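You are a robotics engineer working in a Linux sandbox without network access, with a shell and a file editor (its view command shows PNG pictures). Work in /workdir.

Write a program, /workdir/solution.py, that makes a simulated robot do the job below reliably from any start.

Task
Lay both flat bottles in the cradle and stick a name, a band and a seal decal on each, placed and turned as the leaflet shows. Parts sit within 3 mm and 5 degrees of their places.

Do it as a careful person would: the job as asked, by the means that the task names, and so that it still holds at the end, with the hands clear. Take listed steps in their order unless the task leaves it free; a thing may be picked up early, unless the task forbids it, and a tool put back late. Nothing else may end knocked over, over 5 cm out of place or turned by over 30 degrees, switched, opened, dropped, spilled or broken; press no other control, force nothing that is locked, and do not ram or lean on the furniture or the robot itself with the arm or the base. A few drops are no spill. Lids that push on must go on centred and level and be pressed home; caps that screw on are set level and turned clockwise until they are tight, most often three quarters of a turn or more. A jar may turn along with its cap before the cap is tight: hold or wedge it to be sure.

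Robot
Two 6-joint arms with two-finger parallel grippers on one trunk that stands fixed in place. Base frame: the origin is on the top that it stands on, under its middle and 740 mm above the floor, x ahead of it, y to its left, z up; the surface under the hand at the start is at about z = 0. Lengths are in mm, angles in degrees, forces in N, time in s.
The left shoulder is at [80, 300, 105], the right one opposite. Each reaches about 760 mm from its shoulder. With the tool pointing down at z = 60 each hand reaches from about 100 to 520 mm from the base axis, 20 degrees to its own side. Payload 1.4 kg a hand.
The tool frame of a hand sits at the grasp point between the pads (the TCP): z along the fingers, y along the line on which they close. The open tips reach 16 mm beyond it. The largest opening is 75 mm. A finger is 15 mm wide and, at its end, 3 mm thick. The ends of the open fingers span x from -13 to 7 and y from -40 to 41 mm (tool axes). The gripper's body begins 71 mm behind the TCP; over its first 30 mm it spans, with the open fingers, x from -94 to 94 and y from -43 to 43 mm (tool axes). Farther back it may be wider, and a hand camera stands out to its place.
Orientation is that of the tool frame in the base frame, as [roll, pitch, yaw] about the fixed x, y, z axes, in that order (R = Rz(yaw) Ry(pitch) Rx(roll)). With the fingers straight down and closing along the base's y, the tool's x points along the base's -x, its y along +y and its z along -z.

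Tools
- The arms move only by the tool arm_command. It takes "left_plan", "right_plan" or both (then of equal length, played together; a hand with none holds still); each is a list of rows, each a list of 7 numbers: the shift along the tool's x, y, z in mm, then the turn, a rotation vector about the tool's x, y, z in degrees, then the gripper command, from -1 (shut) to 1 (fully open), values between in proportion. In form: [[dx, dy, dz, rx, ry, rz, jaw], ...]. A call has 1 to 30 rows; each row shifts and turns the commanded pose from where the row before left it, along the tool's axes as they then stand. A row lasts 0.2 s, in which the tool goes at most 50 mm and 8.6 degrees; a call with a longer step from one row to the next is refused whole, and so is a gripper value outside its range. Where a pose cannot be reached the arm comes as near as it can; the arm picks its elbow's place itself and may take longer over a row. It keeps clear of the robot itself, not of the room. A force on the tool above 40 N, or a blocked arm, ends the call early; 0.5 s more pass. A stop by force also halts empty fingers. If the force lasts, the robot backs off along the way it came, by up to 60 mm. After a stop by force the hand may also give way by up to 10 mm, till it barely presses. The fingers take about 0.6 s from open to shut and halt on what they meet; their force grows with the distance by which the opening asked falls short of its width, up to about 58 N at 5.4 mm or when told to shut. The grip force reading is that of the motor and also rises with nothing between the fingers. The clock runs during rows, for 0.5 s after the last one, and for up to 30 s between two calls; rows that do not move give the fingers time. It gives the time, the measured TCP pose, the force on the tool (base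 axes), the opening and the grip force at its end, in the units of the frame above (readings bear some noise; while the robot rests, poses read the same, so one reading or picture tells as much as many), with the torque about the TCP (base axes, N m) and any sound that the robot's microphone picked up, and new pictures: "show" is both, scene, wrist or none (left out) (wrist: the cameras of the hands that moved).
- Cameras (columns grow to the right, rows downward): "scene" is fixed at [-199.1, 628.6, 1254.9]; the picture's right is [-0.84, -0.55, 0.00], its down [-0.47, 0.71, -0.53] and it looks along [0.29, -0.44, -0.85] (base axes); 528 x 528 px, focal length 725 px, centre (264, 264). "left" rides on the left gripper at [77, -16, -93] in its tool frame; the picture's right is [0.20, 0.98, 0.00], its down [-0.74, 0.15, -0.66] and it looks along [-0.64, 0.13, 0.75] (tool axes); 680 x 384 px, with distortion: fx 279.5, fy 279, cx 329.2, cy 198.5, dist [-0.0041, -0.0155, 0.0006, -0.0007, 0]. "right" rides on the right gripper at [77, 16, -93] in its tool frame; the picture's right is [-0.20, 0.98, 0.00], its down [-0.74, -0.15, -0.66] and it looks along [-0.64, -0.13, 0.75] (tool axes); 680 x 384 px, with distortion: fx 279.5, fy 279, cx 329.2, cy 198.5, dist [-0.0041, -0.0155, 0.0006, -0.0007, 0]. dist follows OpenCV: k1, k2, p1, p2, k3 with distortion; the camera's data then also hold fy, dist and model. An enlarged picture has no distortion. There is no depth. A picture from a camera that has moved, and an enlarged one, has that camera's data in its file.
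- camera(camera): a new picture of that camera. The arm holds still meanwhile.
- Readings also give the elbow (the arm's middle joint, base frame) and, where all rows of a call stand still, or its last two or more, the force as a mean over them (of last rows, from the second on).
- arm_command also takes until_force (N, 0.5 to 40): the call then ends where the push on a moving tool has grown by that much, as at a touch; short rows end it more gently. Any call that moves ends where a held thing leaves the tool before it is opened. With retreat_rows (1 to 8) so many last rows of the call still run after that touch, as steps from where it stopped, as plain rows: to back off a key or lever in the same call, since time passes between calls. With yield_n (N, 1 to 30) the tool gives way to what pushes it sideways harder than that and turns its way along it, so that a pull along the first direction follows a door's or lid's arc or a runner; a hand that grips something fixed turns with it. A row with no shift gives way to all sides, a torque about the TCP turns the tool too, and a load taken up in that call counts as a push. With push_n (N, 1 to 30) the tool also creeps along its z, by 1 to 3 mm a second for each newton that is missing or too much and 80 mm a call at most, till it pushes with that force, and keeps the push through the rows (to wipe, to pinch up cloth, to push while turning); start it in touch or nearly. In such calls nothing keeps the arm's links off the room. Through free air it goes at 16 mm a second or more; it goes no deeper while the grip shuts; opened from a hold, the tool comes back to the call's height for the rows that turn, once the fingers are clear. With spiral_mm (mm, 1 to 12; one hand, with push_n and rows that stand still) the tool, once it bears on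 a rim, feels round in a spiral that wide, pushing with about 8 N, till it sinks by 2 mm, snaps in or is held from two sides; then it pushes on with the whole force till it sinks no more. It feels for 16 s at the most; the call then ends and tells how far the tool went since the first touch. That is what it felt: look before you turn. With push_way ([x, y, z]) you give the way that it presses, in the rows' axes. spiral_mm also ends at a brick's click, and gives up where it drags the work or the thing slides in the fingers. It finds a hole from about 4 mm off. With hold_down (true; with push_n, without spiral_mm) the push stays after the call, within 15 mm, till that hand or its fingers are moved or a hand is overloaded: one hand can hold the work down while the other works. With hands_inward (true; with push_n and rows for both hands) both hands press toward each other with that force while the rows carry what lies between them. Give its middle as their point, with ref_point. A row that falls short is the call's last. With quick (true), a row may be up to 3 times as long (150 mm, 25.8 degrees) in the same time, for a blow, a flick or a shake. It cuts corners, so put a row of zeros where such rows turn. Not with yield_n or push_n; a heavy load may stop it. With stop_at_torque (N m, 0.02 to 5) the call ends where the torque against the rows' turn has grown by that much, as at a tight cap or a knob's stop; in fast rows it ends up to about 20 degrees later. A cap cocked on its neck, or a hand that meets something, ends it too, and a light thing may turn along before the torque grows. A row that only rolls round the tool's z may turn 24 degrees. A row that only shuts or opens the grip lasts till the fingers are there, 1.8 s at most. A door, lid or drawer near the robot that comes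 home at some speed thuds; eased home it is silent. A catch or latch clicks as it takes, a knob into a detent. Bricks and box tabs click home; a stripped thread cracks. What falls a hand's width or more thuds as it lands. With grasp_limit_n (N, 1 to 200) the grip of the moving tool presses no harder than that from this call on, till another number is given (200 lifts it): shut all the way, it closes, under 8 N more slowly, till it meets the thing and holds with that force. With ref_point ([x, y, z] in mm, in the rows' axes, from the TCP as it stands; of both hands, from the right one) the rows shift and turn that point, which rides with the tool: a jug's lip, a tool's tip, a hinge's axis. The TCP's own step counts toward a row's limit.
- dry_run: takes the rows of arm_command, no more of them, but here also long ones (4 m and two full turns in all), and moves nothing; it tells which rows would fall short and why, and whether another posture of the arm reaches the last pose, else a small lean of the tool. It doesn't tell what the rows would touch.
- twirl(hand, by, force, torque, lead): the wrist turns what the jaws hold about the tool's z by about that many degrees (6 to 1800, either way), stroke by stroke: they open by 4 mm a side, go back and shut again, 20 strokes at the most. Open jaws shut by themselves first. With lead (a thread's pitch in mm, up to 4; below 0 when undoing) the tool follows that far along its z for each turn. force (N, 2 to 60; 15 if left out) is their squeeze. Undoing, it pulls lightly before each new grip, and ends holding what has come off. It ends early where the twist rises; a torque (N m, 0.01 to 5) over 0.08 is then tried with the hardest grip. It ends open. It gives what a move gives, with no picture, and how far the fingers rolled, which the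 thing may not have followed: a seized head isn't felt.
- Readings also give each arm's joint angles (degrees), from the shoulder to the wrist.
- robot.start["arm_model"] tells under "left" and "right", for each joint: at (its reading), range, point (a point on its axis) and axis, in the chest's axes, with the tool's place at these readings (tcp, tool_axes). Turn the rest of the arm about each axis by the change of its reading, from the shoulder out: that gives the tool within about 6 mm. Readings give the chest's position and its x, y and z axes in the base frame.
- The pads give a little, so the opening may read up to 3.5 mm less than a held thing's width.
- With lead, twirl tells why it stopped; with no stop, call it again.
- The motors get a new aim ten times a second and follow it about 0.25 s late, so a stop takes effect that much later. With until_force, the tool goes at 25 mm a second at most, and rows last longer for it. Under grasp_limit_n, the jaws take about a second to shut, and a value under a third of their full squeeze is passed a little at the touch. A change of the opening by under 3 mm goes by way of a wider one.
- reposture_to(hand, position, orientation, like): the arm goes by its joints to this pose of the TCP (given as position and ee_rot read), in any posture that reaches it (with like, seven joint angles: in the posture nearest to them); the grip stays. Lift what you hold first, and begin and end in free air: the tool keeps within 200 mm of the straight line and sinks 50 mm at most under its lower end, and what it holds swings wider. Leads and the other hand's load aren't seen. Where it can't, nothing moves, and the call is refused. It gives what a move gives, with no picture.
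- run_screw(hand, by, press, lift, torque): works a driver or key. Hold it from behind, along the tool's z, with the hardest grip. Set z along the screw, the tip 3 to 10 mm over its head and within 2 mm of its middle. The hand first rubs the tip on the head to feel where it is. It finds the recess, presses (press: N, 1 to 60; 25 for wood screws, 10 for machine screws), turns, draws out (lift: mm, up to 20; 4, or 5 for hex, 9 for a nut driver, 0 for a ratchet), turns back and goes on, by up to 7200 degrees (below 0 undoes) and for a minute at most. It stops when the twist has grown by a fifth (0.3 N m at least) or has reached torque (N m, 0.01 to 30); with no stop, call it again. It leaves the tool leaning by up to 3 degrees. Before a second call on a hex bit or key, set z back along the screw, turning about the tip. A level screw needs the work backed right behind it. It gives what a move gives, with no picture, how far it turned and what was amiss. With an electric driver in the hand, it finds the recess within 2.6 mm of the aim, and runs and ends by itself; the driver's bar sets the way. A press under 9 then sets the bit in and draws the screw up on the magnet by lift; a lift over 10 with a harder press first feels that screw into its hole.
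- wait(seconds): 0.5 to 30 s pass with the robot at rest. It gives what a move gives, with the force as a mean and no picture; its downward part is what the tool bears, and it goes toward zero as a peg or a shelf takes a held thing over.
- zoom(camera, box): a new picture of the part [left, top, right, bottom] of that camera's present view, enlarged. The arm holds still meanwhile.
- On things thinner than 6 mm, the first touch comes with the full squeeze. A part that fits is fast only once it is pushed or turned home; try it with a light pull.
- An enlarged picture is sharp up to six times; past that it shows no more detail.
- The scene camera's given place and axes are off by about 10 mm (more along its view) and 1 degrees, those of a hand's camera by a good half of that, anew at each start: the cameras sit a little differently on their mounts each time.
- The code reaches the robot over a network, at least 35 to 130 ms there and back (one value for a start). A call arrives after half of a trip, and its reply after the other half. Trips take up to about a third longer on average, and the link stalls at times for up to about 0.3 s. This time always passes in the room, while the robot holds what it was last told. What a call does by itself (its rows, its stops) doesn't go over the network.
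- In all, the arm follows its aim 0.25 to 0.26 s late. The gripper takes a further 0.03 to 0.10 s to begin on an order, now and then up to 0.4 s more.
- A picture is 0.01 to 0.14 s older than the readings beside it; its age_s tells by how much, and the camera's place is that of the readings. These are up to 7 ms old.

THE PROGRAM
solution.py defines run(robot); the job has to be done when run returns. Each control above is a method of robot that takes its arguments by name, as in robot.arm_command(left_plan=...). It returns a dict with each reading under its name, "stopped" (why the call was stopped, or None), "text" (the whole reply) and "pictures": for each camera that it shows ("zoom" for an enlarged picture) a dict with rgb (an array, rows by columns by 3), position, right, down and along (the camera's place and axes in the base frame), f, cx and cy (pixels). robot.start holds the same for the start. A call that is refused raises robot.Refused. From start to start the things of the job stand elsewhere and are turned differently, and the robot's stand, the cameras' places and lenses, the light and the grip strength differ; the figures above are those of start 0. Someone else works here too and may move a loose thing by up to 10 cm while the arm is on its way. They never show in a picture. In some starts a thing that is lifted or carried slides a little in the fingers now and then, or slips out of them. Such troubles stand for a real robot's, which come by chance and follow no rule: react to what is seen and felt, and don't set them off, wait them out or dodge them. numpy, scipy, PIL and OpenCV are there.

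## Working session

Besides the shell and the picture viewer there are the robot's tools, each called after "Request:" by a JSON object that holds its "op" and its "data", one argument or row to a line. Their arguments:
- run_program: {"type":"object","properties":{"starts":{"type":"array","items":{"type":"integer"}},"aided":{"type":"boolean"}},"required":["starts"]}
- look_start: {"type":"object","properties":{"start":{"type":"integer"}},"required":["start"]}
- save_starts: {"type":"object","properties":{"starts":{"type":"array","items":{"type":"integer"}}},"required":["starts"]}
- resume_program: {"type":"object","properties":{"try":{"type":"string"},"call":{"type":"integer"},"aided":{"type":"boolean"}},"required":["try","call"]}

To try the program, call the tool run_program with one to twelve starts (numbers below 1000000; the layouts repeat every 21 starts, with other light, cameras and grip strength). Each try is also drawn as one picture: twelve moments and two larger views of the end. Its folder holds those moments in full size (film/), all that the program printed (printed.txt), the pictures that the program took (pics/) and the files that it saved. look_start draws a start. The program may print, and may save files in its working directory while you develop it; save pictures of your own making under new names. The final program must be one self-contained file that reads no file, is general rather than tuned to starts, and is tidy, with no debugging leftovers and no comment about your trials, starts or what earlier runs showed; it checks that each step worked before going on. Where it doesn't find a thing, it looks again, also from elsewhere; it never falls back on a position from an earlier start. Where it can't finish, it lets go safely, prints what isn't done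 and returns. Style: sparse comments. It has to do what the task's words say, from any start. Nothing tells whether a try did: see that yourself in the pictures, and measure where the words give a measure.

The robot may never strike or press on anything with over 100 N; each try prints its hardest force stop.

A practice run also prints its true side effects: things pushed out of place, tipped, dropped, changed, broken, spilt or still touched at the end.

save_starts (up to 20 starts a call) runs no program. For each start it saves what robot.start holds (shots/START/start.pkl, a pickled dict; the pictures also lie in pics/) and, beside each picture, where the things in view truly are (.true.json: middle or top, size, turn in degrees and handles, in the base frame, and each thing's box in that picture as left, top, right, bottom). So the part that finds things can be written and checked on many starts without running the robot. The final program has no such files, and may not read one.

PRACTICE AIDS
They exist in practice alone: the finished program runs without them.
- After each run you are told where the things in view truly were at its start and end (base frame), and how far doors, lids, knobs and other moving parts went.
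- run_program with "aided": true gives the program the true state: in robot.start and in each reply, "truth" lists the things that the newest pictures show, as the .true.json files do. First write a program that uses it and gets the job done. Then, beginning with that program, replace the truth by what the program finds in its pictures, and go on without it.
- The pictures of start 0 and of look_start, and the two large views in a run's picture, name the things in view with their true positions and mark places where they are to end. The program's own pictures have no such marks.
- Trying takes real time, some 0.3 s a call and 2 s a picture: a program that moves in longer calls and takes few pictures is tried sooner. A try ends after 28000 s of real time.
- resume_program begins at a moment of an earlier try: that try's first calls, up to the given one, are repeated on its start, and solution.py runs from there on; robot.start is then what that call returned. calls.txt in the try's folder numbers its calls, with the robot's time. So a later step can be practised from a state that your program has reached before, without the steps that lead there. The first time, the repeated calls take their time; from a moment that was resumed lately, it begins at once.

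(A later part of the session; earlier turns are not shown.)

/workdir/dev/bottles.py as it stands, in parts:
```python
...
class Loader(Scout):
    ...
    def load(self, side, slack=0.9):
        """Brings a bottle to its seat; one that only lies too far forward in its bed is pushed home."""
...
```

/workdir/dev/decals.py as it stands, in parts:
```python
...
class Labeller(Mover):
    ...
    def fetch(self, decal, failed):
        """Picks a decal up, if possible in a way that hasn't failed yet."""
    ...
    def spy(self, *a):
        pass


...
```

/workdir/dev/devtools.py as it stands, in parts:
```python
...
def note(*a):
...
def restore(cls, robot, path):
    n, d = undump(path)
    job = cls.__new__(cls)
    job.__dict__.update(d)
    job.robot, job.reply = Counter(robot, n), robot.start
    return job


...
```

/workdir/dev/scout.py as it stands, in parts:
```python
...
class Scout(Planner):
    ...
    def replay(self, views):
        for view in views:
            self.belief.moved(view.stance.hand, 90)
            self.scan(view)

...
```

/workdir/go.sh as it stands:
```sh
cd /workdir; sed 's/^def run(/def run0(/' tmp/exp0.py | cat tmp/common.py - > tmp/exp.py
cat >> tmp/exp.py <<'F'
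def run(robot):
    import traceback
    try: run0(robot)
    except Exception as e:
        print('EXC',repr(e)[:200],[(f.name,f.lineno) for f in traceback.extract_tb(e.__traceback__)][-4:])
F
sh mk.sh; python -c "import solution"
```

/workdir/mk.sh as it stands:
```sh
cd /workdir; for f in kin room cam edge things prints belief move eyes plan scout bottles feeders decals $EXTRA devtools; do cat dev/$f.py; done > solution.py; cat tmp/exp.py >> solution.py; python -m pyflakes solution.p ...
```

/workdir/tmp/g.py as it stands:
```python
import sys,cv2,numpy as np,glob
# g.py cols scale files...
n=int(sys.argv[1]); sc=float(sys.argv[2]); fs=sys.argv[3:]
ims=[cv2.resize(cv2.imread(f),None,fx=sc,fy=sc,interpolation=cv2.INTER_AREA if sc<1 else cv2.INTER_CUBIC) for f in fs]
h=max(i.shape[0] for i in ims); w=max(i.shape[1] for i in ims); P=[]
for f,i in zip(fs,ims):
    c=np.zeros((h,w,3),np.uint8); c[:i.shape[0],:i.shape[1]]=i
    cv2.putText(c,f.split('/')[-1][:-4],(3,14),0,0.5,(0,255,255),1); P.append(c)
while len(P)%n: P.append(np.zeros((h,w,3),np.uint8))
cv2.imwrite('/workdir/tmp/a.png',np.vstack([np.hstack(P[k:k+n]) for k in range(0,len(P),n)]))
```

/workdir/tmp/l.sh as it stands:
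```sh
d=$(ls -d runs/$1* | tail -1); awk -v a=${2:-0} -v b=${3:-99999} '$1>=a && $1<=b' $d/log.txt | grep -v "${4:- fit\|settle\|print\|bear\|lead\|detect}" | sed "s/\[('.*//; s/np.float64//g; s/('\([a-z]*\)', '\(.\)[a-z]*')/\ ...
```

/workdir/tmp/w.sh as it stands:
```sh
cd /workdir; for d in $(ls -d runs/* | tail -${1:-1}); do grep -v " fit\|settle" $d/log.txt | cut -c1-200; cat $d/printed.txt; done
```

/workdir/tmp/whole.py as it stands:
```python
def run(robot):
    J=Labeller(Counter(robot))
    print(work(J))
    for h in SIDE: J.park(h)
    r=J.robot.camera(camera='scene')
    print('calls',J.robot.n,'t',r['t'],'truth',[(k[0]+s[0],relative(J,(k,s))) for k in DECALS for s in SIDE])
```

Request:
{"op": "run_program", "data": {
  "starts": [2,42,47,48,52,54,55,56,58,61],
  "aided": true
}}

```text
start 2: the program ran to its end; ended at 1540 s after 950 calls; force stops 0; side effects: none; picture: runs/087_start2/film.png
truly, at the start (base frame, mm): flat red bottle middle [293.0, 352.0, 17.0], turned -77.0 degrees; band decal middle [187.0, 242.0, 75.0], turned -37.0 degrees; name decal middle [167.0, 205.0, 75.0], turned -127.0 degrees; blue seal decal middle [135.0, 173.0, 75.0], turned -37.0 degrees; flat red bottle middle [167.0, -470.0, 17.0], turned -74.0 degrees; band decal middle [208.0, -270.0, 75.0], turned 14.0 degrees; name decal middle [224.0, -308.0, 75.0], turned -76.0 degrees; green seal decal middle [229.0, -353.0, 75.0], turned 14.0 degrees; decal feeder middle [256.0, -303.0, 38.0], turned -76.0 degrees; name decal carton middle [560.0, -390.0, 35.0], turned -87.0 degrees; decal feeder middle [191.0, 183.0, 38.0], turned -127.0 degrees; leaflet middle [488.0, -57.0, 133.0], turned -86.0 degrees; seal decal carton middle [550.0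, -565.0, 35.0], turned -95.0 degrees
truly, at the end (base frame, mm): flat red bottle middle [168.0, 9.0, 43.0], turned -90.0 degrees; band decal middle [102.0, 8.0, 60.0], turned -89.0 degrees; name decal middle [148.0, 9.0, 60.0], turned -90.0 degrees; blue seal decal middle [198.0, 9.0, 60.0], turned -90.0 degrees; flat red bottle middle [168.0, -129.0, 43.0], turned -90.0 degrees; band decal middle [100.0, -129.0, 60.0], turned -90.0 degrees; name decal middle [148.0, -128.0, 60.0], turned -90.0 degrees; green seal decal middle [199.0, -128.0, 60.0], turned -90.0 degrees; decal feeder middle [256.0, -304.0, 38.0], turned -77.0 degrees; seal decal carton middle [550.0, -565.0, 35.0], turned -95.0 degrees; name decal carton middle [560.0, -390.0, 35.0], turned -87.0 degrees; decal feeder middle [187.0, 185.0, 38.0], turned -126.0 degrees
[]
EXC KeyError('t') [('run', 2419), ('run0', 2416)]

start 42: the program ran to its end; ended at 1373 s after 840 calls; force stops 0; side effects: none; picture: runs/087_start42/film.png
truly, at the start (base frame, mm): flat red bottle middle [265.0, 335.0, 17.0], turned -60.0 degrees; band decal middle [239.0, 124.0, 75.0], turned 30.0 degrees; name decal middle [265.0, 91.0, 75.0], turned -60.0 degrees; blue seal decal middle [282.0, 49.0, 75.0], turned 30.0 degrees; flat red bottle middle [325.0, -428.0, 17.0], turned -90.0 degrees; band decal middle [217.0, -252.0, 75.0], turned -13.0 degrees; name decal middle [213.0, -293.0, 75.0], turned -103.0 degrees; green seal decal middle [197.0, -335.0, 75.0], turned -13.0 degrees; decal feeder middle [244.0, -303.0, 38.0], turned -103.0 degrees; decal squeegee middle [315.0, -60.0, 30.0], turned -90.0 degrees; leaflet middle [511.0, -38.0, 133.0], turned -97.0 degrees; decal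 feeder middle [294.0, 105.0, 38.0], turned -60.0 degrees; name decal carton middle [560.0, -390.0, 35.0], turned -87.0 degrees; seal decal carton middle [550.0, -565.0, 35.0], turned -95.0 degrees
truly, at the end (base frame, mm): flat red bottle middle [167.0, 9.0, 43.0], turned -90.0 degrees; band decal middle [101.0, 9.0, 60.0], turned -90.0 degrees; name decal middle [147.0, 9.0, 60.0], turned -91.0 degrees; blue seal decal middle [197.0, 9.0, 60.0], turned -90.0 degrees; flat red bottle middle [169.0, -128.0, 43.0], turned -90.0 degrees; band decal middle [102.0, -128.0, 60.0], turned -90.0 degrees; name decal middle [148.0, -128.0, 60.0], turned -91.0 degrees; green seal decal middle [199.0, -128.0, 60.0], turned -90.0 degrees; decal feeder middle [277.0, -215.0, 38.0], turned -126.0 degrees; seal decal carton middle [550.0, -565.0, 35.0], turned -95.0 degrees; name decal carton middle [560.0, -390.0, 35.0], turned -87.0 degrees
["the right feeder isn't back in its place"]
EXC KeyError('t') [('run', 2419), ('run0', 2416)]

start 47: the program ran to its end; ended at 1351 s after 802 calls; force stops 0; side effects: none; picture: runs/087_start47/film.png
truly, at the start (base frame, mm): flat red bottle middle [250.0, 411.0, 17.0], turned -102.0 degrees; band decal middle [253.0, 213.0, 75.0], turned 6.0 degrees; name decal middle [263.0, 173.0, 75.0], turned -84.0 degrees; blue seal decal middle [262.0, 128.0, 75.0], turned 6.0 degrees; flat red bottle middle [214.0, -400.0, 17.0], turned -76.0 degrees; band decal middle [170.0, -208.0, 75.0], turned 3.0 degrees; green seal decal middle [175.0, -293.0, 75.0], turned 3.0 degrees; decal feeder middle [296.0, 174.0, 38.0], turned -84.0 degrees; name decal carton middle [560.0, -340.0, 35.0], turned -87.0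 degrees; decal feeder middle [211.0, -250.0, 38.0], turned -87.0 degrees; leaflet middle [508.0, 80.0, 133.0], turned -96.0 degrees; seal decal carton middle [550.0, -515.0, 35.0], turned -95.0 degrees; decal squeegee middle [315.0, -10.0, 30.0], turned -90.0 degrees
truly, at the end (base frame, mm): flat red bottle middle [168.0, 59.0, 43.0], turned -90.0 degrees; band decal middle [101.0, 58.0, 60.0], turned -90.0 degrees; name decal middle [148.0, 58.0, 60.0], turned -90.0 degrees; blue seal decal middle [197.0, 59.0, 60.0], turned -91.0 degrees; flat red bottle middle [168.0, -77.0, 43.0], turned -90.0 degrees; band decal middle [102.0, -78.0, 60.0], turned -91.0 degrees; name decal middle [148.0, -77.0, 60.0], turned -90.0 degrees; green seal decal middle [198.0, -77.0, 60.0], turned -90.0 degrees; decal feeder middle [213.0, -255.0, 38.0], turned -89.0 degrees; seal decal carton middle [550.0, -515.0, 35.0], turned -95.0 degrees; decal feeder middle [296.0, 174.0, 38.0], turned -84.0 degrees
[]
EXC KeyError('t') [('run', 2419), ('run0', 2416)]

start 48: the program ran to its end; ended at 1344 s after 826 calls; force stops 0; side effects: none; picture: runs/087_start48/film.png
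truly, at the start (base frame, mm): flat red bottle middle [137.0, 461.0, 17.0], turned -76.0 degrees; band decal middle [273.0, 319.0, 75.0], turned -16.0 degrees; name decal middle [267.0, 278.0, 75.0], turned -106.0 degrees; blue seal decal middle [249.0, 236.0, 75.0], turned -16.0 degrees; flat red bottle middle [302.0, -356.0, 17.0], turned -75.0 degrees; band decal middle [211.0, -155.0, 75.0], turned 5.0 degrees; name decal middle [221.0, -196.0, 75.0], turned -85.0 degrees; green seal decal middle [219.0, -241.0, 75.0], turned 5.0 degrees; decal feeder middle [297.0, 266.0, 38.0], turned -106.0 degrees; name decal carton middle [560.0, -290.0, 35.0], turned -87.0 degrees; leaflet middle [504.0, 72.0, 133.0], turned -85.0 degrees; decal feeder middle [253.0, -196.0, 38.0], turned -85.0 degrees; decal squeegee middle [315.0, 40.0, 30.0], turned -90.0 degrees; seal decal carton middle [550.0, -465.0, 35.0], turned -95.0 degrees
truly, at the end (base frame, mm): flat red bottle middle [168.0, 109.0, 43.0], turned -90.0 degrees; band decal middle [101.0, 108.0, 60.0], turned -90.0 degrees; name decal middle [148.0, 109.0, 60.0], turned -91.0 degrees; blue seal decal middle [199.0, 109.0, 60.0], turned -89.0 degrees; flat red bottle middle [167.0, -27.0, 43.0], turned -90.0 degrees; band decal middle [100.0, -28.0, 60.0], turned -90.0 degrees; name decal middle [148.0, -27.0, 60.0], turned -90.0 degrees; green seal decal middle [198.0, -27.0, 60.0], turned -90.0 degrees; decal feeder middle [297.0, 266.0, 38.0], turned -106.0 degrees; seal decal carton middle [550.0, -465.0, 35.0], turned -95.0 degrees; decal feeder middle [250.0, -197.0, 38.0], turned -86.0 degrees; orange roller middle [295.0, -868.0, 20.0], turned 0.0 degrees; heel stop middle [165.0, -855.0, 39.0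], turned -94.0 degrees
[]
EXC KeyError('t') [('run', 2419), ('run0', 2416)]

start 52: the program ran to its end; ended at 1516 s after 936 calls; force stops 0; side effects: none; picture: runs/087_start52/film.png
truly, at the start (base frame, mm): flat red bottle middle [255.0, 325.0, 17.0], turned -91.0 degrees; band decal middle [210.0, 227.0, 75.0], turned -18.0 degrees; name decal middle [203.0, 186.0, 75.0], turned -108.0 degrees; blue seal decal middle [183.0, 145.0, 75.0], turned -18.0 degrees; flat red bottle middle [272.0, -406.0, 17.0], turned -106.0 degrees; band decal middle [260.0, -179.0, 75.0], turned -7.0 degrees; name decal middle [261.0, -220.0, 75.0], turned -97.0 degrees; green seal decal middle [250.0, -264.0, 75.0], turned -7.0 degrees; decal feeder middle [293.0, -227.0, 38.0], turned -97.0 degrees; name decal carton middle [560.0, -390.0, 35.0], turned -87.0 degrees; decal feeder middle [233.0, 173.0, 38.0], turned -108.0 degrees; leaflet middle [492.0, -56.0, 133.0], turned -87.0 degrees; decal squeegee middle [315.0, -60.0, 30.0], turned -90.0 degrees; seal decal carton middle [550.0, -565.0, 35.0], turned -95.0 degrees
truly, at the end (base frame, mm): flat red bottle middle [169.0, 9.0, 43.0], turned -90.0 degrees; band decal middle [103.0, 9.0, 60.0], turned -90.0 degrees; name decal middle [149.0, 8.0, 60.0], turned -91.0 degrees; blue seal decal middle [199.0, 8.0, 60.0], turned -90.0 degrees; flat red bottle middle [169.0, -127.0, 43.0], turned -90.0 degrees; band decal middle [102.0, -129.0, 60.0], turned -90.0 degrees; name decal middle [149.0, -128.0, 60.0], turned -90.0 degrees; green seal decal middle [200.0, -128.0, 60.0], turned -90.0 degrees; decal feeder middle [300.0, -233.0, 38.0], turned -97.0 degrees; decal feeder middle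 [232.0, 176.0, 38.0], turned -108.0 degrees; seal decal carton middle [550.0, -565.0, 35.0], turned -95.0 degrees; name decal carton middle [560.0, -390.0, 35.0], turned -87.0 degrees
[]
EXC KeyError('t') [('run', 2419), ('run0', 2416)]

start 54: the program ran to its end; ended at 1545 s after 949 calls; force stops 0; side effects: none; picture: runs/087_start54/film.png
truly, at the start (base frame, mm): flat red bottle middle [271.0, 341.0, 17.0], turned -68.0 degrees; band decal middle [255.0, 206.0, 75.0], turned 18.0 degrees; name decal middle [273.0, 169.0, 75.0], turned -72.0 degrees; blue seal decal middle [282.0, 124.0, 75.0], turned 18.0 degrees; flat red bottle middle [115.0, -485.0, 17.0], turned -79.0 degrees; band decal middle [268.0, -185.0, 75.0], turned 9.0 degrees; name decal middle [281.0, -224.0, 75.0], turned -81.0 degrees; green seal decal middle [282.0, -270.0, 75.0], turned 9.0 degrees; decal feeder middle [313.0, -222.0, 38.0], turned -81.0 degrees; decal feeder middle [305.0, 176.0, 38.0], turned -72.0 degrees; name decal carton middle [560.0, -390.0, 35.0], turned -87.0 degrees; decal squeegee middle [315.0, -60.0, 30.0], turned -90.0 degrees; leaflet middle [530.0, -24.0, 133.0], turned -89.0 degrees; seal decal carton middle [550.0, -565.0, 35.0], turned -95.0 degrees
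truly, at the end (base frame, mm): flat red bottle middle [168.0, 9.0, 43.0], turned -90.0 degrees; band decal middle [101.0, 8.0, 60.0], turned -90.0 degrees; name decal middle [148.0, 10.0, 60.0], turned -91.0 degrees; blue seal decal middle [199.0, 8.0, 60.0], turned -90.0 degrees; flat red bottle middle [168.0, -128.0, 43.0], turned -90.0 degrees; band decal middle [98.0, -128.0, 60.0], turned -90.0 degrees; name decal middle [148.0, -128.0, 60.0], turned -90.0 degrees; green seal decal middle [199.0, -128.0, 60.0], turned -90.0 degrees; decal feeder middle [317.0, -222.0, 38.0], turned -82.0 degrees; seal decal carton middle [550.0, -565.0, 35.0], turned -95.0 degrees; name decal carton middle [560.0, -390.0, 35.0], turned -87.0 degrees; decal feeder middle [305.0, 176.0, 38.0], turned -72.0 degrees
709 TROUBLE ('seal', 'right') the decal stayed on the feeder
743 TROUBLE ('seal', 'right') the decal stayed on the feeder
779 TROUBLE ('seal', 'right') the decal stayed on the feeder
817 TROUBLE ('seal', 'right') the decal stayed on the feeder
["the right band isn't in its place"]
EXC KeyError('t') [('run', 2419), ('run0', 2416)]

start 55: the program ran to its end; ended at 1376 s after 809 calls; force stops 0; side effects: none; picture: runs/087_start55/film.png
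truly, at the start (base frame, mm): flat red bottle middle [129.0, 470.0, 17.0], turned -106.0 degrees; band decal middle [215.0, 257.0, 75.0], turned 32.0 degrees; name decal middle [242.0, 226.0, 75.0], turned -58.0 degrees; blue seal decal middle [261.0, 185.0, 75.0], turned 32.0 degrees; flat red bottle middle [279.0, -267.0, 17.0], turned -83.0 degrees; band decal middle [294.0, -77.0, 75.0], turned -12.0 degrees; name decal middle [291.0, -118.0, 75.0], turned -102.0 degrees; green seal decal middle [276.0, -161.0, 75.0], turned -12.0 degrees; decal feeder middle [271.0, 241.0, 38.0], turned -58.0 degrees; name decal carton middle [560.0, -290.0, 35.0], turned -87.0 degrees; decal feeder middle [323.0, -128.0, 38.0], turned -102.0 degrees; leaflet middle [513.0, 109.0, 133.0], turned -91.0 degrees; seal decal carton middle [550.0, -465.0, 35.0], turned -95.0 degrees; decal squeegee middle [315.0, 40.0, 30.0], turned -90.0 degrees
truly, at the end (base frame, mm): flat red bottle middle [167.0, 109.0, 43.0], turned -90.0 degrees; band decal middle [100.0, 110.0, 60.0], turned -90.0 degrees; name decal middle [146.0, 110.0, 60.0], turned -90.0 degrees; blue seal decal middle [197.0, 108.0, 60.0], turned -90.0 degrees; flat red bottle middle [167.0, -27.0, 43.0], turned -90.0 degrees; band decal middle [100.0, -27.0, 60.0], turned -91.0 degrees; name decal middle [147.0, -27.0, 60.0], turned -91.0 degrees; green seal decal middle [198.0, -26.0, 60.0], turned -90.0 degrees; decal feeder middle [270.0, 241.0, 38.0], turned -56.0 degrees; seal decal carton middle [550.0, -465.0, 35.0], turned -95.0 degrees; orange roller middle [295.0, -868.0, 20.0], turned 0.0 degrees; heel stop middle [165.0, -855.0, 39.0], turned -94.0 degrees
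[]
EXC KeyError('t') [('run', 2419), ('run0', 2416)]

start 56: the program ran to its end; ended at 1487 s after 898 calls; force stops 0; side effects: none; picture: runs/087_start56/film.png
truly, at the start (base frame, mm): flat red bottle middle [120.0, 464.0, 17.0], turned -109.0 degrees; band decal middle [297.0, 292.0, 75.0], turned -1.0 degrees; name decal middle [302.0, 251.0, 75.0], turned -91.0 degrees; blue seal decal middle [295.0, 206.0, 75.0], turned -1.0 degrees; flat red bottle middle [324.0, -354.0, 17.0], turned -92.0 degrees; band decal middle [209.0, -145.0, 75.0], turned -13.0 degrees; name decal middle [206.0, -186.0, 75.0], turned -103.0 degrees; green seal decal middle [190.0, -229.0, 75.0], turned -13.0 degrees; decal feeder middle [334.0, 247.0, 38.0], turned -91.0 degrees; name decal carton middle [560.0, -290.0, 35.0], turned -87.0 degrees; decal feeder middle [237.0, -196.0, 38.0], turned -103.0 degrees; seal decal carton middle [550.0, -465.0, 35.0], turned -95.0 degrees; leaflet middle [507.0, 36.0, 133.0], turned -89.0 degrees; decal squeegee middle [315.0, 40.0, 30.0], turned -90.0 degrees
truly, at the end (base frame, mm): flat red bottle middle [168.0, 109.0, 43.0], turned -90.0 degrees; band decal middle [100.0, 108.0, 60.0], turned -90.0 degrees; name decal middle [147.0, 109.0, 60.0], turned -90.0 degrees; blue seal decal middle [197.0, 108.0, 60.0], turned -90.0 degrees; flat red bottle middle [169.0, -28.0, 43.0], turned -90.0 degrees; band decal middle [102.0, -27.0, 60.0], turned -90.0 degrees; name decal middle [225.0, -199.0, 76.0], turned -104.0 degrees; green seal decal middle [199.0, -28.0, 60.0], turned -91.0 degrees; decal feeder middle [334.0, 247.0, 38.0], turned -91.0 degrees; decal feeder middle [236.0, -203.0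, 38.0], turned -103.0 degrees; seal decal carton middle [550.0, -465.0, 35.0], turned -95.0 degrees; orange roller middle [295.0, -868.0, 20.0], turned 0.0 degrees; heel stop middle [165.0, -855.0, 39.0], turned -94.0 degrees
295 TROUBLE ('name', 'right') the decal stayed on the feeder
320 TROUBLE ('name', 'right') the decal stayed on the feeder
325 TROUBLE ('name', 'right') no hand can carry it there
330 TROUBLE ('name', 'right') no hand can carry it there
335 TROUBLE ('name', 'right') no hand can carry it there
340 TROUBLE ('name', 'right') no hand can carry it there
Trouble with the right name: it didn't get onto the bottle
669 TROUBLE ('seal', 'right') the decal stayed on the feeder
["the right name isn't in its place"]
EXC KeyError('t') [('run', 2419), ('run0', 2416)]

start 58: the program ran to its end; ended at 1337 s after 785 calls; force stops 0; side effects: none; picture: runs/087_start58/film.png
truly, at the start (base frame, mm): flat red bottle middle [250.0, 444.0, 17.0], turned -100.0 degrees; band decal middle [232.0, 341.0, 75.0], turned -17.0 degrees; name decal middle [226.0, 301.0, 75.0], turned -107.0 degrees; blue seal decal middle [207.0, 259.0, 75.0], turned -17.0 degrees; flat red bottle middle [329.0, -350.0, 17.0], turned -102.0 degrees; band decal middle [223.0, -137.0, 75.0], turned -36.0 degrees; name decal middle [203.0, -173.0, 75.0], turned -126.0 degrees; green seal decal middle [172.0, -206.0, 75.0], turned -36.0 degrees; decal feeder middle [256.0, 288.0, 38.0], turned -107.0 degrees; name decal carton middle [560.0, -290.0, 35.0], turned -87.0 degrees; decal feeder middle [228.0, -195.0, 38.0], turned -126.0 degrees; seal decal carton middle [550.0, -465.0, 35.0], turned -95.0 degrees; leaflet middle [481.0, 42.0, 133.0], turned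 -93.0 degrees; decal squeegee middle [315.0, 40.0, 30.0], turned -90.0 degrees
truly, at the end (base frame, mm): flat red bottle middle [168.0, 109.0, 43.0], turned -90.0 degrees; band decal middle [101.0, 109.0, 60.0], turned -91.0 degrees; name decal middle [147.0, 109.0, 60.0], turned -90.0 degrees; blue seal decal middle [198.0, 109.0, 60.0], turned -90.0 degrees; flat red bottle middle [168.0, -27.0, 43.0], turned -90.0 degrees; band decal middle [102.0, -27.0, 60.0], turned -91.0 degrees; name decal middle [148.0, -26.0, 60.0], turned -90.0 degrees; green seal decal middle [197.0, -27.0, 60.0], turned -89.0 degrees; decal feeder middle [254.0, 290.0, 38.0], turned -107.0 degrees; seal decal carton middle [550.0, -465.0, 35.0], turned -95.0 degrees; decal feeder middle [228.0, -195.0, 38.0], turned -126.0 degrees; orange roller middle [295.0, -868.0, 20.0], turned 0.0 degrees; heel stop middle [165.0, -855.0, 39.0], turned -94.0 degrees
[]
EXC KeyError('t') [('run', 2419), ('run0', 2416)]

start 61: the program ran to its end; ended at 1569 s after 977 calls; force stops 0; side effects: none; picture: runs/087_start61/film.png
truly, at the start (base frame, mm): flat red bottle middle [229.0, 364.0, 17.0], turned -82.0 degrees; band decal middle [244.0, 223.0, 75.0], turned 30.0 degrees; name decal middle [270.0, 191.0, 75.0], turned -60.0 degrees; blue seal decal middle [288.0, 149.0, 75.0], turned 30.0 degrees; flat red bottle middle [302.0, -304.0, 17.0], turned -94.0 degrees; band decal middle [133.0, -131.0, 75.0], turned 28.0 degrees; name decal middle [158.0, -164.0, 75.0], turned -62.0 degrees; green seal decal middle [174.0, -206.0, 75.0], turned 28.0 degrees; decal feeder middle [300.0, 204.0, 38.0], turned -60.0 degrees; name decal carton middle [560.0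, -290.0, 35.0], turned -87.0 degrees; leaflet middle [516.0, 125.0, 133.0], turned -91.0 degrees; seal decal carton middle [550.0, -465.0, 35.0], turned -95.0 degrees; decal feeder middle [188.0, -151.0, 38.0], turned -62.0 degrees; decal squeegee middle [315.0, 40.0, 30.0], turned -90.0 degrees
truly, at the end (base frame, mm): flat red bottle middle [167.0, 109.0, 43.0], turned -90.0 degrees; band decal middle [101.0, 108.0, 60.0], turned -90.0 degrees; name decal middle [146.0, 108.0, 60.0], turned -91.0 degrees; blue seal decal middle [196.0, 108.0, 60.0], turned -91.0 degrees; flat red bottle middle [168.0, -28.0, 43.0], turned -90.0 degrees; band decal middle [100.0, -29.0, 60.0], turned -90.0 degrees; name decal middle [148.0, -28.0, 60.0], turned -90.0 degrees; green seal decal middle [198.0, -28.0, 60.0], turned -90.0 degrees; decal feeder middle [300.0, 204.0, 38.0], turned -60.0 degrees; seal decal carton middle [550.0, -465.0, 35.0], turned -95.0 degrees; orange roller middle [295.0, -868.0, 20.0], turned 0.0 degrees; heel stop middle [165.0, -855.0, 39.0], turned -94.0 degrees; decal feeder middle [189.0, -160.0, 38.0], turned -62.0 degrees
736 TROUBLE ('seal', 'right') the decal stayed on the feeder
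[]
EXC KeyError('t') [('run', 2419), ('run0', 2416)]
```

```bash
cd /workdir && sed -i "s/,'t',r\['t'\]//" tmp/whole.py && grep -n "effort\|better\|slid\|astray\|TROUBLE\|conveyed\|stopped\|nudge" runs/087_start42/log.txt | sed 's/np.float64//g' | cut -c1-260; echo; sh tmp/l.sh 087_start56 262 345
```

```text
103:129 effort left 8.010330188600511 [287.74 112.15  31.46]
105:131 effort right inf [ 246.24 -296.28  -11.96]
106:131 better place 54.81185872846897 Hold(hand='right', end=-1, tilt=55) (array([ 290.  , -221.28]), -36.0)
128:155   conveyed [ 277.14 -206.18  -34.26] [('decal feed', [279.0, -216.0, 39.0], -126.0, 3), ('decal feed', [294.0, 105.0, 38.0], -60.0, 0)]
132:161 slid Hold(hand='right', end=-1, tilt=55) [95.15 22.25] [ 277.61 -206.45  -34.22] [('decal feed', [277.0, -215.0, 38.0], -126.0, 0), ('decal feed', [294.0, 105.0, 38.0], -60.0, 0)]
133:161 effort right 56.693758893653296 [ 277.61 -206.45  -34.22]
270:419 stopped: 3 (row 3: the arm would meet the robot's body; short by 8.0 mm and 2.0 degrees) right joints allow a turn abou
272:422 stopped: 1 (row 1: the arm would meet the robot's body; short by 8.0 mm and 2.0 degrees) right joints allow a turn abou
274:425 stopped: 1 (row 1: the arm would meet the robot's body; short by 6.0 mm and 1.0 degrees) right joints allow a turn abou
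276:428 stopped: 1 (row 1: the arm would meet the robot's body; short by 7.0 mm and 1.0 degrees) right joints allow a turn abou
278:431 stopped: 1 (row 1: the arm would meet the robot's body; short by 16.0 mm and 4.0 degrees) right joints allow a turn abo
280:434 stopped: 1 (row 1: the arm would meet the robot's body; short by 23.0 mm and 5.0 degrees) right joints allow a turn abo
467:794 astray ('feeder', 'right') 1.8964819318288901

266 CHECKPOINT nameleft 266 t 450.4
268 seat error right [ 0.36 -0.29 0. -0.02]
272 measure r name-r 0.95 [-0.13 0.03 0.04] 1.0 true None 
272 name-r 4.19959501377093 Pinch(hand='left', flip=0, skew=0, pick=50, lay=55)
293 stand [-5.26 12.19] 12.719305079719657
295 measure l name-r 0.92 [13.5 -0.9 -1.79] 1.0 true None 
295 TROUBLE name-r the decal stayed on the feeder
298 measure l name-r 0.24 [0. 0. 0.] 0.0 true None 
302 measure r name-r 0.97 [12.85 -1.14 -1.73] 1.0 true None 
302 name-r 9.229280179120467 Pinch(hand='right', flip=1, skew=0, pick=50, lay=65)
318 stand [-6.51 10.86] 12.508198011178944
320 measure r name-r 0.92 [9.9 0.8 0.43] 1.0 true None 
320 TROUBLE name-r the decal stayed on the feeder
323 measure r name-r 0.94 [ 8.19 -0.15 0.68] 1.0 true None 
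325 effort right inf [ 283.4 -166.64 -32.48]
325 better place 250 None False
325 TROUBLE name-r no hand can carry it there
328 measure r name-r 0.94 [ 0.03 -0.1 0.01] 1.0 true None 
330 effort right inf [ 283.4 -166.61 -32.48]
330 better place 250 None False
330 TROUBLE name-r no hand can carry it there
333 measure r name-r 0.94 [-0. -0.09 -0.01] 1.0 true None 
335 effort right inf [ 283.35 -166.58 -32.5 ]
335 better place 250 None False
335 TROUBLE name-r no hand can carry it there
338 measure r name-r 0.95 [ 0.09 -0.07 -0.03] 1.0 true None 
340 effort right inf [ 283.39 -166.59 -32.48]
340 better place 250 None False
340 TROUBLE name-r no hand can carry it there
341 CHECKPOINT nameright 341 t 602.4
343 seat error left [-0.3 -0.24 0. -0.11]
```

```bash
cd /workdir && d=runs/087_start56; awk '$1>=272 && $1<=320' $d/log.txt | grep -v "  fit" | cut -c1-330 | sed 's/np.float64//g'; awk '$1>=272 && $1<=296' $d/log.txt | grep "  fit" | cut -c1-200; ls $d/ov | awk '$0+0>=272 && $0+0<=320' | tr '\n' ' '
```

```text
272 measure r ('name', 'right') 0.95 [-0.13  0.03  0.04] 1.0 true None [('name decal', [147.0, 109.0, 60.0], -90.0, 0), ('name decal', [262.0, -142.0, 75.0], -121.0, 0)]
272 ('name', 'right') 4.19959501377093 Pinch(hand='left', flip=0, skew=0, pick=50, lay=55)
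279   settle 1 [-0.2  0.4 -0.4  0.4 -0.2 -0.3]
285   settle 4 [ 0.1  0.2  0.2 -0.2  0.2  0.1]
288   settle 1 [ 0.6  0.2 -0.7 -0.2  0.5  0.1]
291   settle 1 [ 0.2 -0.1  0.7 -0.3  0.3 -0.1]
293 stand [-5.26 12.19] 12.719305079719657
295 measure l ('name', 'right') 0.92 [13.5  -0.9  -1.79] 1.0 true None [('name decal', [147.0, 109.0, 60.0], -90.0, 0), ('name decal', [273.0, -150.0, 75.0], -123.0, 0)]
295 TROUBLE ('name', 'right') the decal stayed on the feeder
298 measure l ('name', 'right') 0.24 [0. 0. 0.] 0.0 true None [('name decal', [147.0, 109.0, 60.0], -90.0, 0), ('name decal', [273.0, -150.0, 75.0], -123.0, 0)]
302 measure r ('name', 'right') 0.97 [12.85 -1.14 -1.73] 1.0 true None [('name decal', [147.0, 109.0, 60.0], -90.0, 0), ('name decal', [273.0, -150.0, 75.0], -123.0, 0)]
302 ('name', 'right') 9.229280179120467 Pinch(hand='right', flip=1, skew=0, pick=50, lay=65)
307   settle 0 [ 0.5  0.6  0.4 -0.3  0.   0.2]
311   settle 2 [ 0.4  0.1 -0.2  0.2  0.2  0.1]
313   settle 0 [-0.2  0.2  0.6  0.3  0.3  0.1]
316   settle 1 [-0.3  0.4  0.3  0.1  0.2  0.2]
318 stand [-6.51 10.86] 12.508198011178944
320 measure r ('name', 'right') 0.92 [9.9  0.8  0.43] 1.0 true None [('name decal', [147.0, 109.0, 60.0], -90.0, 0), ('name decal', [280.0, -155.0, 76.0], -123.0, 1)]
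320 TROUBLE ('name', 'right') the decal stayed on the feeder
277   fit {('feeder', 'right'): [194, 222], ('bottle', 'right'): [10, 10]} 1.5
280   fit {('feeder', 'right'): [187, 213]} 0.5
286   fit {('feeder', 'right'): [211, 242]} 1.6
272match.jpg 277.jpg 280.jpg 286.jpg 295match.jpg 297.jpg 301.jpg 302match.jpg 306.jpg 308.jpg 312.jpg 320match.jpg 
```

```bash
cd /workdir && grep -h "stand \|Pinch" runs/087_*/log.txt | sed 's/np.float64//g; s/Pinch//; s/\(\.[0-9]\)[0-9]*/\1/g' | paste - - | cut -c1-150 | sed "s/hand=//; s/'//g; s/  */ /g"
```

```text
218 (name, left) 2.9 (left, flip=0, skew=0, pick=50, lay=60)	241 stand [-9.4 9.4] 13.2
323 (name, right) 9.7 (right, flip=1, skew=0, pick=50, lay=70)	336 stand [-7.7 10.8] 13.2
399 (band, left) 0.1 (left, flip=0, skew=0, pick=50, lay=50)	429 stand [-5.1 5.2] 7.3
501 (band, right) 8.5 (left, flip=1, skew=-15, pick=45, lay=50)	535 stand [-3.9 5.9] 6.9
627 (seal, left) 0.1 (left, flip=1, skew=0, pick=50, lay=50)	650 stand [-3.8 4.1] 5.6
722 (seal, right) 14.0 (left, flip=1, skew=-15, pick=35, lay=50)	754 stand [-4.0 2.9] 5.0
167 (name, left) 5.9 (right, flip=1, skew=0, pick=50, lay=60)	183 stand [-7.3 10.8] 13.0
258 (name, right) 11.8 (right, flip=1, skew=0, pick=50, lay=65)	277 stand [-7.1 10.6 ] 12.7
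353 (band, left) 0.1 (left, flip=0, skew=0, pick=50, lay=50)	375 stand [-2.4 6.4] 6.5
443 (band, right) 13.0 (left, flip=1, skew=-15, pick=35, lay=50)	473 stand [-5.9 4.9] 7.7
538 (seal, left) 2.5 (left, flip=0, skew=0, pick=50, lay=45)	563 stand [-3.2 6.2] 6.8
634 (seal, right) 32.0 (left, flip=1, skew=-15, pick=30, lay=50)	664 stand [-3.8 3.2] 4.9
191 (name, left) 2.9 (left, flip=0, skew=0, pick=50, lay=60)	205 stand [-8.4 10.5] 13.5
269 (name, right) 5.7 (right, flip=1, skew=0, pick=50, lay=60)	289 stand [-8.4 10.7 ] 13.6
354 (band, left) 9.2 (left, flip=0, skew=0, pick=50, lay=50)	371 stand [-4.8 6.3] 7.9
429 (band, right) 8.4 (left, flip=1, skew=-15, pick=50, lay=50)	451 stand [-3.3 5.3] 6.2
528 (seal, left) 5.4 (left, flip=0, skew=15, pick=50, lay=50)	549 stand [-3.4 4.8] 5.8
642 (seal, right) 5.4 (left, flip=0, skew=0, pick=50, lay=50)	669 stand [-3.4 5.3] 6.3
192 (name, left) 6.7 (left, flip=0, skew=0, pick=55, lay=65)	215 stand [-6.7 10.8] 12.8
289 (name, right) 5.9 (left, flip=0, skew=0, pick=50, lay=60)	311 stand [-7.0 8.8] 11.3
398 (band, left) 1.0 (left, flip=1, skew=0, pick=50, lay=55)	419 stand [-3.8 5.8] 6.9
488 (band, right) 6.3 (left, flip=1, skew=0, pick=40, lay=40)	514 stand [-3.9 5.8] 6.7
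584 (seal, left) 5.8 (left, flip=1, skew=0, pick=50, lay=50)	604 stand [-2.7 4.7] 5.4
679 (seal, right) 3.2 (left, flip=0, skew=0, pick=50, lay=45)	708 stand [-2.2 4.6] 5.0
217 (name, left) 9.7 (left, flip=0, skew=0, pick=50, lay=70)	235 stand [-5.6 11.6] 12.5
307 (name, right) 15.7 (right, flip=1, skew=0, pick=50, lay=60)	324 stand [-7.6 10.3] 12.8
394 (band, left) 0.1 (left, flip=0, skew=0, pick=50, lay=50)	413 stand [-2.9 5.8] 6.4
491 (band, right) 8.4 (left, flip=1, skew=-15, pick=50, lay=50)	515 stand [-4.4 7.4] 8.5
669 (seal, left) 0.1 (left, flip=1, skew=0, pick=50, lay=50)	691 stand [-4.3 3.5] 5.5
760 (seal, right) 17.7 (left, flip=1, skew=-15, pick=35, lay=50)	790 stand [-3.8 3.2] 4.9
183 (name, left) 2.9 (left, flip=0, skew=0, pick=50, lay=60)	202 stand [-5.9 11.0] 12.2
279 (name, right) 10.0 (right, flip=1, skew=0, pick=50, lay=65)	297 stand [-7.5 10.0] 12.5
363 (band, left) 7.8 (left, flip=0, skew=0, pick=50, lay=50)	382 stand [-3.2 7.4] 7.7
462 (band, right) 7.8 (left, flip=1, skew=0, pick=35, lay=55)	491 stand [-4.0 5.8] 6.7
590 (seal, left) 5.4 (left, flip=0, skew=15, pick=50, lay=50)	613 stand [-2.8 4.0] 4.9
678 (seal, right) 3.1 (left, flip=0, skew=0, pick=50, lay=50)	707 stand [-2.1 4.2] 4.6
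714 (seal, right) 13.2 (left, flip=1, skew=-15, pick=35, lay=50)	741 stand [-2.8 4.5] 4.9
746 (seal, right) 20.1 (left, flip=1, skew=-30, pick=45, lay=60)	777 stand [-2.5 5.5 ] 5.6
784 (seal, right) 21.4 (left, flip=1, skew=0, pick=30, lay=50)	815 stand [-3.2 3.2] 4.4
820 (seal, right) 24.6 (right, flip=1, skew=0, pick=50, lay=80)	841 stand [-3.3 4.2] 5.3
180 (name, left) 9.7 (left, flip=0, skew=0, pick=50, lay=70)	196 stand [-7.9 9.3] 12.2
271 (name, right) 4.5 (right, flip=1, skew=0, pick=50, lay=60)	297 stand [-4.5 12.9] 12.8
368 (band, left) 1.0 (left, flip=1, skew=0, pick=50, lay=55)	386 stand [-3.1 6.5] 6.9
456 (band, right) 15.2 (left, flip=0, skew=0, pick=50, lay=40)	480 stand [-2.5 8.6] 8.2
550 (seal, left) 0.1 (left, flip=1, skew=0, pick=50, lay=50)	575 stand [-1.7 7. ] 6.4
644 (seal, right) 12.0 (left, flip=0, skew=0, pick=50, lay=50)	674 stand [-2.1 5.6] 5.6
185 (name, left) 5.8 (left, flip=0, skew=0, pick=50, lay=65)	203 stand [-8.9 10.8] 14.0
272 (name, right) 4.1 (left, flip=0, skew=0, pick=50, lay=55)	293 stand [-5.2 12.1] 12.7
302 (name, right) 9.2 (right, flip=1, skew=0, pick=50, lay=65)	318 stand [-6.5 10.8] 12.5
347 (band, left) 1.0 (left, flip=1, skew=0, pick=50, lay=55)	364 stand [-5.2 5.4 ] 7.5
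440 (band, right) 4.3 (left, flip=0, skew=0, pick=50, lay=40)	461 stand [-3.5 7.0] 7.6
543 (seal, left) 0.1 (left, flip=1, skew=0, pick=50, lay=50)	566 stand [0.7 6.9] 4.8
644 (seal, right) 12.3 (left, flip=0, skew=0, pick=35, lay=40)	667 stand [-3.8 4.6] 5.8
685 (seal, right) 20.7 (left, flip=1, skew=-15, pick=35, lay=50)	718 stand [-3.3 4.1] 5.1
181 (name, left) 6.4 (left, flip=0, skew=0, pick=50, lay=65)	198 stand [-7.9 9.1] 12.1
269 (name, right) 7.1 (left, flip=0, skew=0, pick=40, lay=55)	300 stand [-9.0 9.7] 13.1
383 (band, left) 1.0 (left, flip=1, skew=0, pick=50, lay=55)	403 stand [-3.5 6.8] 7.4
465 (band, right) 3.2 (left, flip=0, skew=0, pick=50, lay=45)	485 stand [-5.2 7.3] 9.0
544 (seal, left) 0.1 (left, flip=1, skew=0, pick=50, lay=50)	564 stand [-2.3 5.1] 5.4
638 (seal, right) 17.6 (left, flip=0, skew=0, pick=30, lay=50)	668 stand [-4.8 6.7] 7.6
233 (name, left) 7.0 (left, flip=0, skew=0, pick=50, lay=65)	252 stand [-7.3 11.2] 13.3
327 (name, right) 5.7 (right, flip=1, skew=0, pick=50, lay=60)	347 stand [-7.4 9.9] 12.3
417 (band, left) 11.5 (left, flip=0, skew=15, pick=50, lay=55)	436 stand [-3.2 6.7] 7.2
504 (band, right) 5.7 (left, flip=1, skew=0, pick=40, lay=40)	530 stand [-4.5 5.1] 6.8
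602 (seal, left) 24.3 (left, flip=0, skew=15, pick=50, lay=60)	621 stand [-1.7 4.7] 4.7
707 (seal, right) 3.1 (left, flip=0, skew=0, pick=50, lay=50)	734 stand [-3.3 3.2] 4.6
741 (seal, right) 11.7 (left, flip=1, skew=-15, pick=35, lay=50)	770 stand [-2.2 6.2] 5.4
```

```bash
cd /workdir && cat > tmp/exp0.py <<'E'
def run(robot):
    J=restore(Dev,robot,'/workdir/runs/087_start56/nameleft.pkl')
    decal=('name','right')
    J.load('right',1.2)
    J.fetch(decal,[])
E
sh go.sh; sh tmp/l.sh 087_start54 672 842 " fit\|print\|bear\|lead\|detect" | cut -c1-130
```

```text
673 CHECKPOINT sealleft 673 t 1142.9
675 seat error right [-0.36 0.8 0. -0.15]
678 measure r seal-r 0.92 [ 0.04 -0.14 0.05] 1.0 true None 
678 seal-r 3.16 Pinch(hand='left', flip=0, skew=0, pick=50, lay=50)
686 settle 1 [ 0.2 -0.8 0.5 0.2 0.1 0.4]
690 settle 2 [-0. -0.6 -0.1 0.8 1. 0.1]
700 settle 8 [ 2.2 0.4 -1. 0.8 1.1 0.1]
705 settle 3 [ 0.2 -0.2 -0.3 0.4 0.7 0.6]
707 stand [-2.18 4.26] 4.666434045540202
709 measure l seal-r 0.93 [ 1.1 -0.71 0.09] 1.0 true None 
709 TROUBLE seal-r the decal stayed on the feeder
714 measure r seal-r 0.92 [ 0.05 -0.19 0.13] 1.0 true None 
714 seal-r 13.242549431086665 Pinch(hand='left', flip=1, skew=-15, pick=35, lay=50)
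723 settle 2 [ 0.2 0.6 -0.6 0.5 -0.1 0.4]
726 settle 1 [ 0.7 -0.6 -0.6 -0. -0. -0.2]
736 settle 8 [ 0.1 -0.8 -0.4 -0. -0.5 -0.3]
739 settle 1 [ 0.1 0.7 0.2 0.4 0.4 -0.2]
741 stand [-2.87 4.57] 4.975996411255122
743 measure l seal-r 0.77 [ 2.16 1.02 -0.58] 1.0 true None 
743 TROUBLE seal-r the decal stayed on the feeder
746 measure l seal-r 0.93 [-0.05 -0.21 0.28] 1.0 true None 
746 seal-r 20.183491173407358 Pinch(hand='left', flip=1, skew=-30, pick=45, lay=60)
755 settle 4 [-0.5 -0.2 2. -0.3 -0.2 -0.1]
761 settle 4 [-1.3 -0.4 -2.2 -0.2 0.5 -0.4]
771 settle 8 [ 0.3 -0.5 -0.8 -0.3 0.5 -0.2]
775 settle 2 [-0.5 -0.2 0.4 -0.3 0.4 -0. ]
777 stand [-2.53 5.5 ] 5.6785375637522915
779 measure l seal-r 0.65 [ 0.74 -0.26 -0.23] 1.0 true None 
779 TROUBLE seal-r the decal stayed on the feeder
784 measure r seal-r 0.93 [-0.05 -0.21 0.19] 1.0 true None 
784 seal-r 21.43131813068521 Pinch(hand='left', flip=1, skew=0, pick=30, lay=50)
792 settle 1 [-0.3 -0.8 0.5 0.2 -0.5 0.1]
798 settle 4 [ 0.9 -0.3 -0.5 -0.3 0. 0.1]
807 settle 7 [-0.1 -0.2 -0.8 0.2 0.2 -0.6]
813 settle 4 [-0.2 0.9 1.1 0.3 -0.2 -0.4]
815 stand [-3.27 3.22] 4.4368385747262655
817 measure l seal-r 0.89 [1.78 1.18 0.07] 1.0 true None 
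817 TROUBLE seal-r the decal stayed on the feeder
820 measure l seal-r 0.93 [-0.01 -0.16 0.31] 1.0 true None 
820 seal-r 24.61769400243133 Pinch(hand='right', flip=1, skew=0, pick=50, lay=80)
828 settle 1 [ 0.9 0.1 0.6 0.2 0.2 -0.3]
830 settle 0 [-0.2 0.7 -0. 0.1 0.1 -0. ]
833 settle 1 [ 0.3 -0.5 -0.4 0. 0.2 -0.1]
839 settle 4 [ 0.7 -0.6 1.2 -0.2 0.1 0.1]
841 stand [-3.33 4.23] 5.374716328222992
```

Request:
{"op": "resume_program", "data": {
  "try": "087_start56",
  "call": 266,
  "aided": true
}}

```text
start 56: the program ran to its end; ended at 502 s after 31 calls; force stops 0; side effects: dc name is still touched; picture: runs/088_start56/film.png
truly, at the start (base frame, mm): flat red bottle middle [120.0, 464.0, 17.0], turned -109.0 degrees; band decal middle [297.0, 292.0, 75.0], turned -1.0 degrees; name decal middle [302.0, 251.0, 75.0], turned -91.0 degrees; blue seal decal middle [295.0, 206.0, 75.0], turned -1.0 degrees; flat red bottle middle [324.0, -354.0, 17.0], turned -92.0 degrees; band decal middle [209.0, -145.0, 75.0], turned -13.0 degrees; name decal middle [206.0, -186.0, 75.0], turned -103.0 degrees; green seal decal middle [190.0, -229.0, 75.0], turned -13.0 degrees; decal feeder middle [334.0, 247.0, 38.0], turned -91.0 degrees; name decal carton middle [560.0, -290.0, 35.0], turned -87.0 degrees; decal feeder middle [237.0, -196.0, 38.0], turned -103.0 degrees; seal decal carton middle [550.0, -465.0, 35.0], turned -95.0 degrees; leaflet middle [507.0, 36.0, 133.0], turned -89.0 degrees; decal squeegee middle [315.0, 40.0, 30.0], turned -90.0 degrees
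truly, at the end (base frame, mm): flat red bottle middle [167.0, 108.0, 43.0], turned -90.0 degrees; band decal middle [297.0, 292.0, 75.0], turned -1.0 degrees; name decal middle [147.0, 109.0, 60.0], turned -90.0 degrees; blue seal decal middle [295.0, 206.0, 75.0], turned -1.0 degrees; flat red bottle middle [168.0, -28.0, 43.0], turned -90.0 degrees; band decal middle [279.0, -104.0, 75.0], turned -31.0 degrees; name decal middle [263.0, -144.0, 109.0], turned -122.0 degrees; green seal decal middle [234.0, -178.0, 75.0], turned -31.0 degrees; decal feeder middle [289.0, -162.0, 38.0], turned -121.0 degrees; decal squeegee middle [315.0, 40.0, 30.0], turned -90.0 degrees; leaflet middle [507.0, 36.0, 133.0], turned -89.0 degrees; name decal carton middle [560.0, -290.0, 35.0], turned -87.0 degrees; seal decal carton middle [550.0, -465.0, 35.0], turned -95.0 degrees; decal feeder middle [334.0, 247.0, 38.0], turned -91.0 degrees; orange roller middle [295.0, -868.0, 20.0], turned 0.0 degrees; heel stop middle [165.0, -855.0, 39.0], turned -94.0 degrees
```

```bash
cd /workdir && sh tmp/w.sh 1; d=$(ls -d runs/* | tail -1); python tmp/g.py 2 0.9 $d/ov/*spy*
```

```text
268 seat error right [ 0.35 -0.28  0.   -0.01]
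272 measure r ('name', 'right') 0.95 [-0.1  -0.01  0.03] 1.0 true None [('name decal', [147.0, 109.0, 60.0], -90.0, 0), ('name decal', [262.0, -142.0, 75.0], -121.0, 0)]
272 ('name', 'right') 4.211673270033712 Pinch(hand='left', flip=0, skew=0, pick=50, lay=55)
291 spy ready ([264, -143, 82], -121.0, 0) gap 11.0 tip [ 243.5 -136.7   85.9] F [-0.3, 0.3, -0.2]
294 spy shut ([266, -144, 83], -122.0, 1) gap 0.0 tip [ 242.9 -136.6   85.5] F [0.0, 0.2, -0.7]
294 stand [-7.9  10.24] 12.92305855261297
296 spy peeled ([263, -144, 109], -122.0, 52) gap 0.0 tip [ 247.  -140.4  126.5] F [-0.4, -0.2, 0.0]
297 measure l ('name', 'right') 0.16 [0. 0. 0.] 0.0 true None [('name decal', [147.0, 109.0, 60.0], -90.0, 0), ('name decal', [263.0, -144.0, 109.0], -122.0, 52)]
```

View /workdir/tmp/a.png

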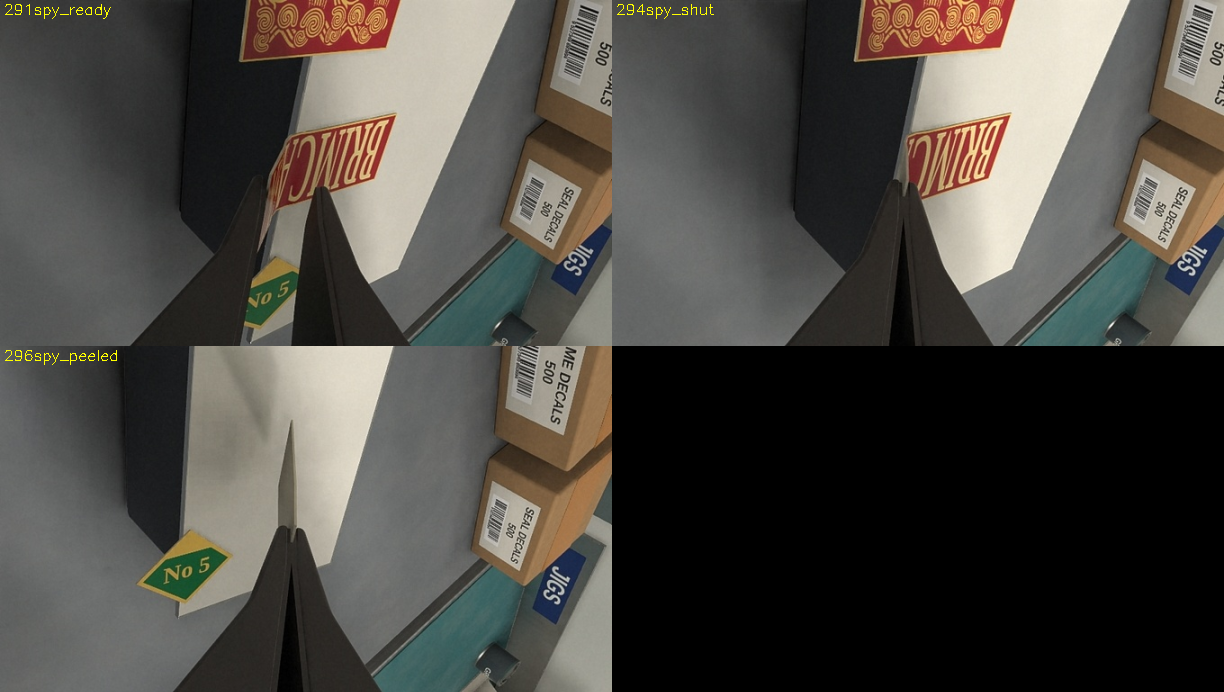

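```bash
cd /workdir && cat > tmp/replay.py <<'E'
def run(robot):
    J=restore(Dev,robot,'/workdir/runs/RUN/PKL.pkl'); J.robot.n=FROM
    calls=[eval(l.replace('np.float64','float')) for l in open('/workdir/runs/RUN/args.txt')]
    h='HAND'; decal=DECAL
    J.spy('at',decal,h)
    for n,k,kw in calls:
        if FROM<n<=TO and k=='arm_command':
            rows=kw[h+'_plan']; note('call',n,len(rows),rows[-1][6],{a:b for a,b in kw.items() if 'plan' not in a})
            for i in range(0,len(rows),CHUNK):
                J.reply=J.robot.arm_command(**dict(kw,**{h+'_plan':rows[i:i+CHUNK]})); J.spy('c%d_%02d'%(n,i),decal,h)
E
cat > tmp/rp.sh <<'E'
# run pkl from to hand decal chunk
cd /workdir; sed "s/RUN/$1/g; s/PKL/$2/; s/FROM/$3/g; s/TO /$4 /; s/HAND/$5/; s/DECAL/$6/; s/CHUNK/${7:-30}/g" tmp/replay.py > tmp/exp0.py; sh go.sh
E
sh tmp/rp.sh 087_start56 nameleft 286 294 left "('name','right')" 7; sed -n 286,295p runs/087_start56/calls.txt | cut -c1-200
```

```text
286 488.4 s camera
287 490.1 s arm_command
288 491.0 s arm_command
289 493.0 s arm_command
290 494.5 s arm_command
291 495.5 s arm_command
292 497.1 s arm_command
293 497.9 s arm_command
294 502.0 s arm_command
295 502.1 s zoom
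```

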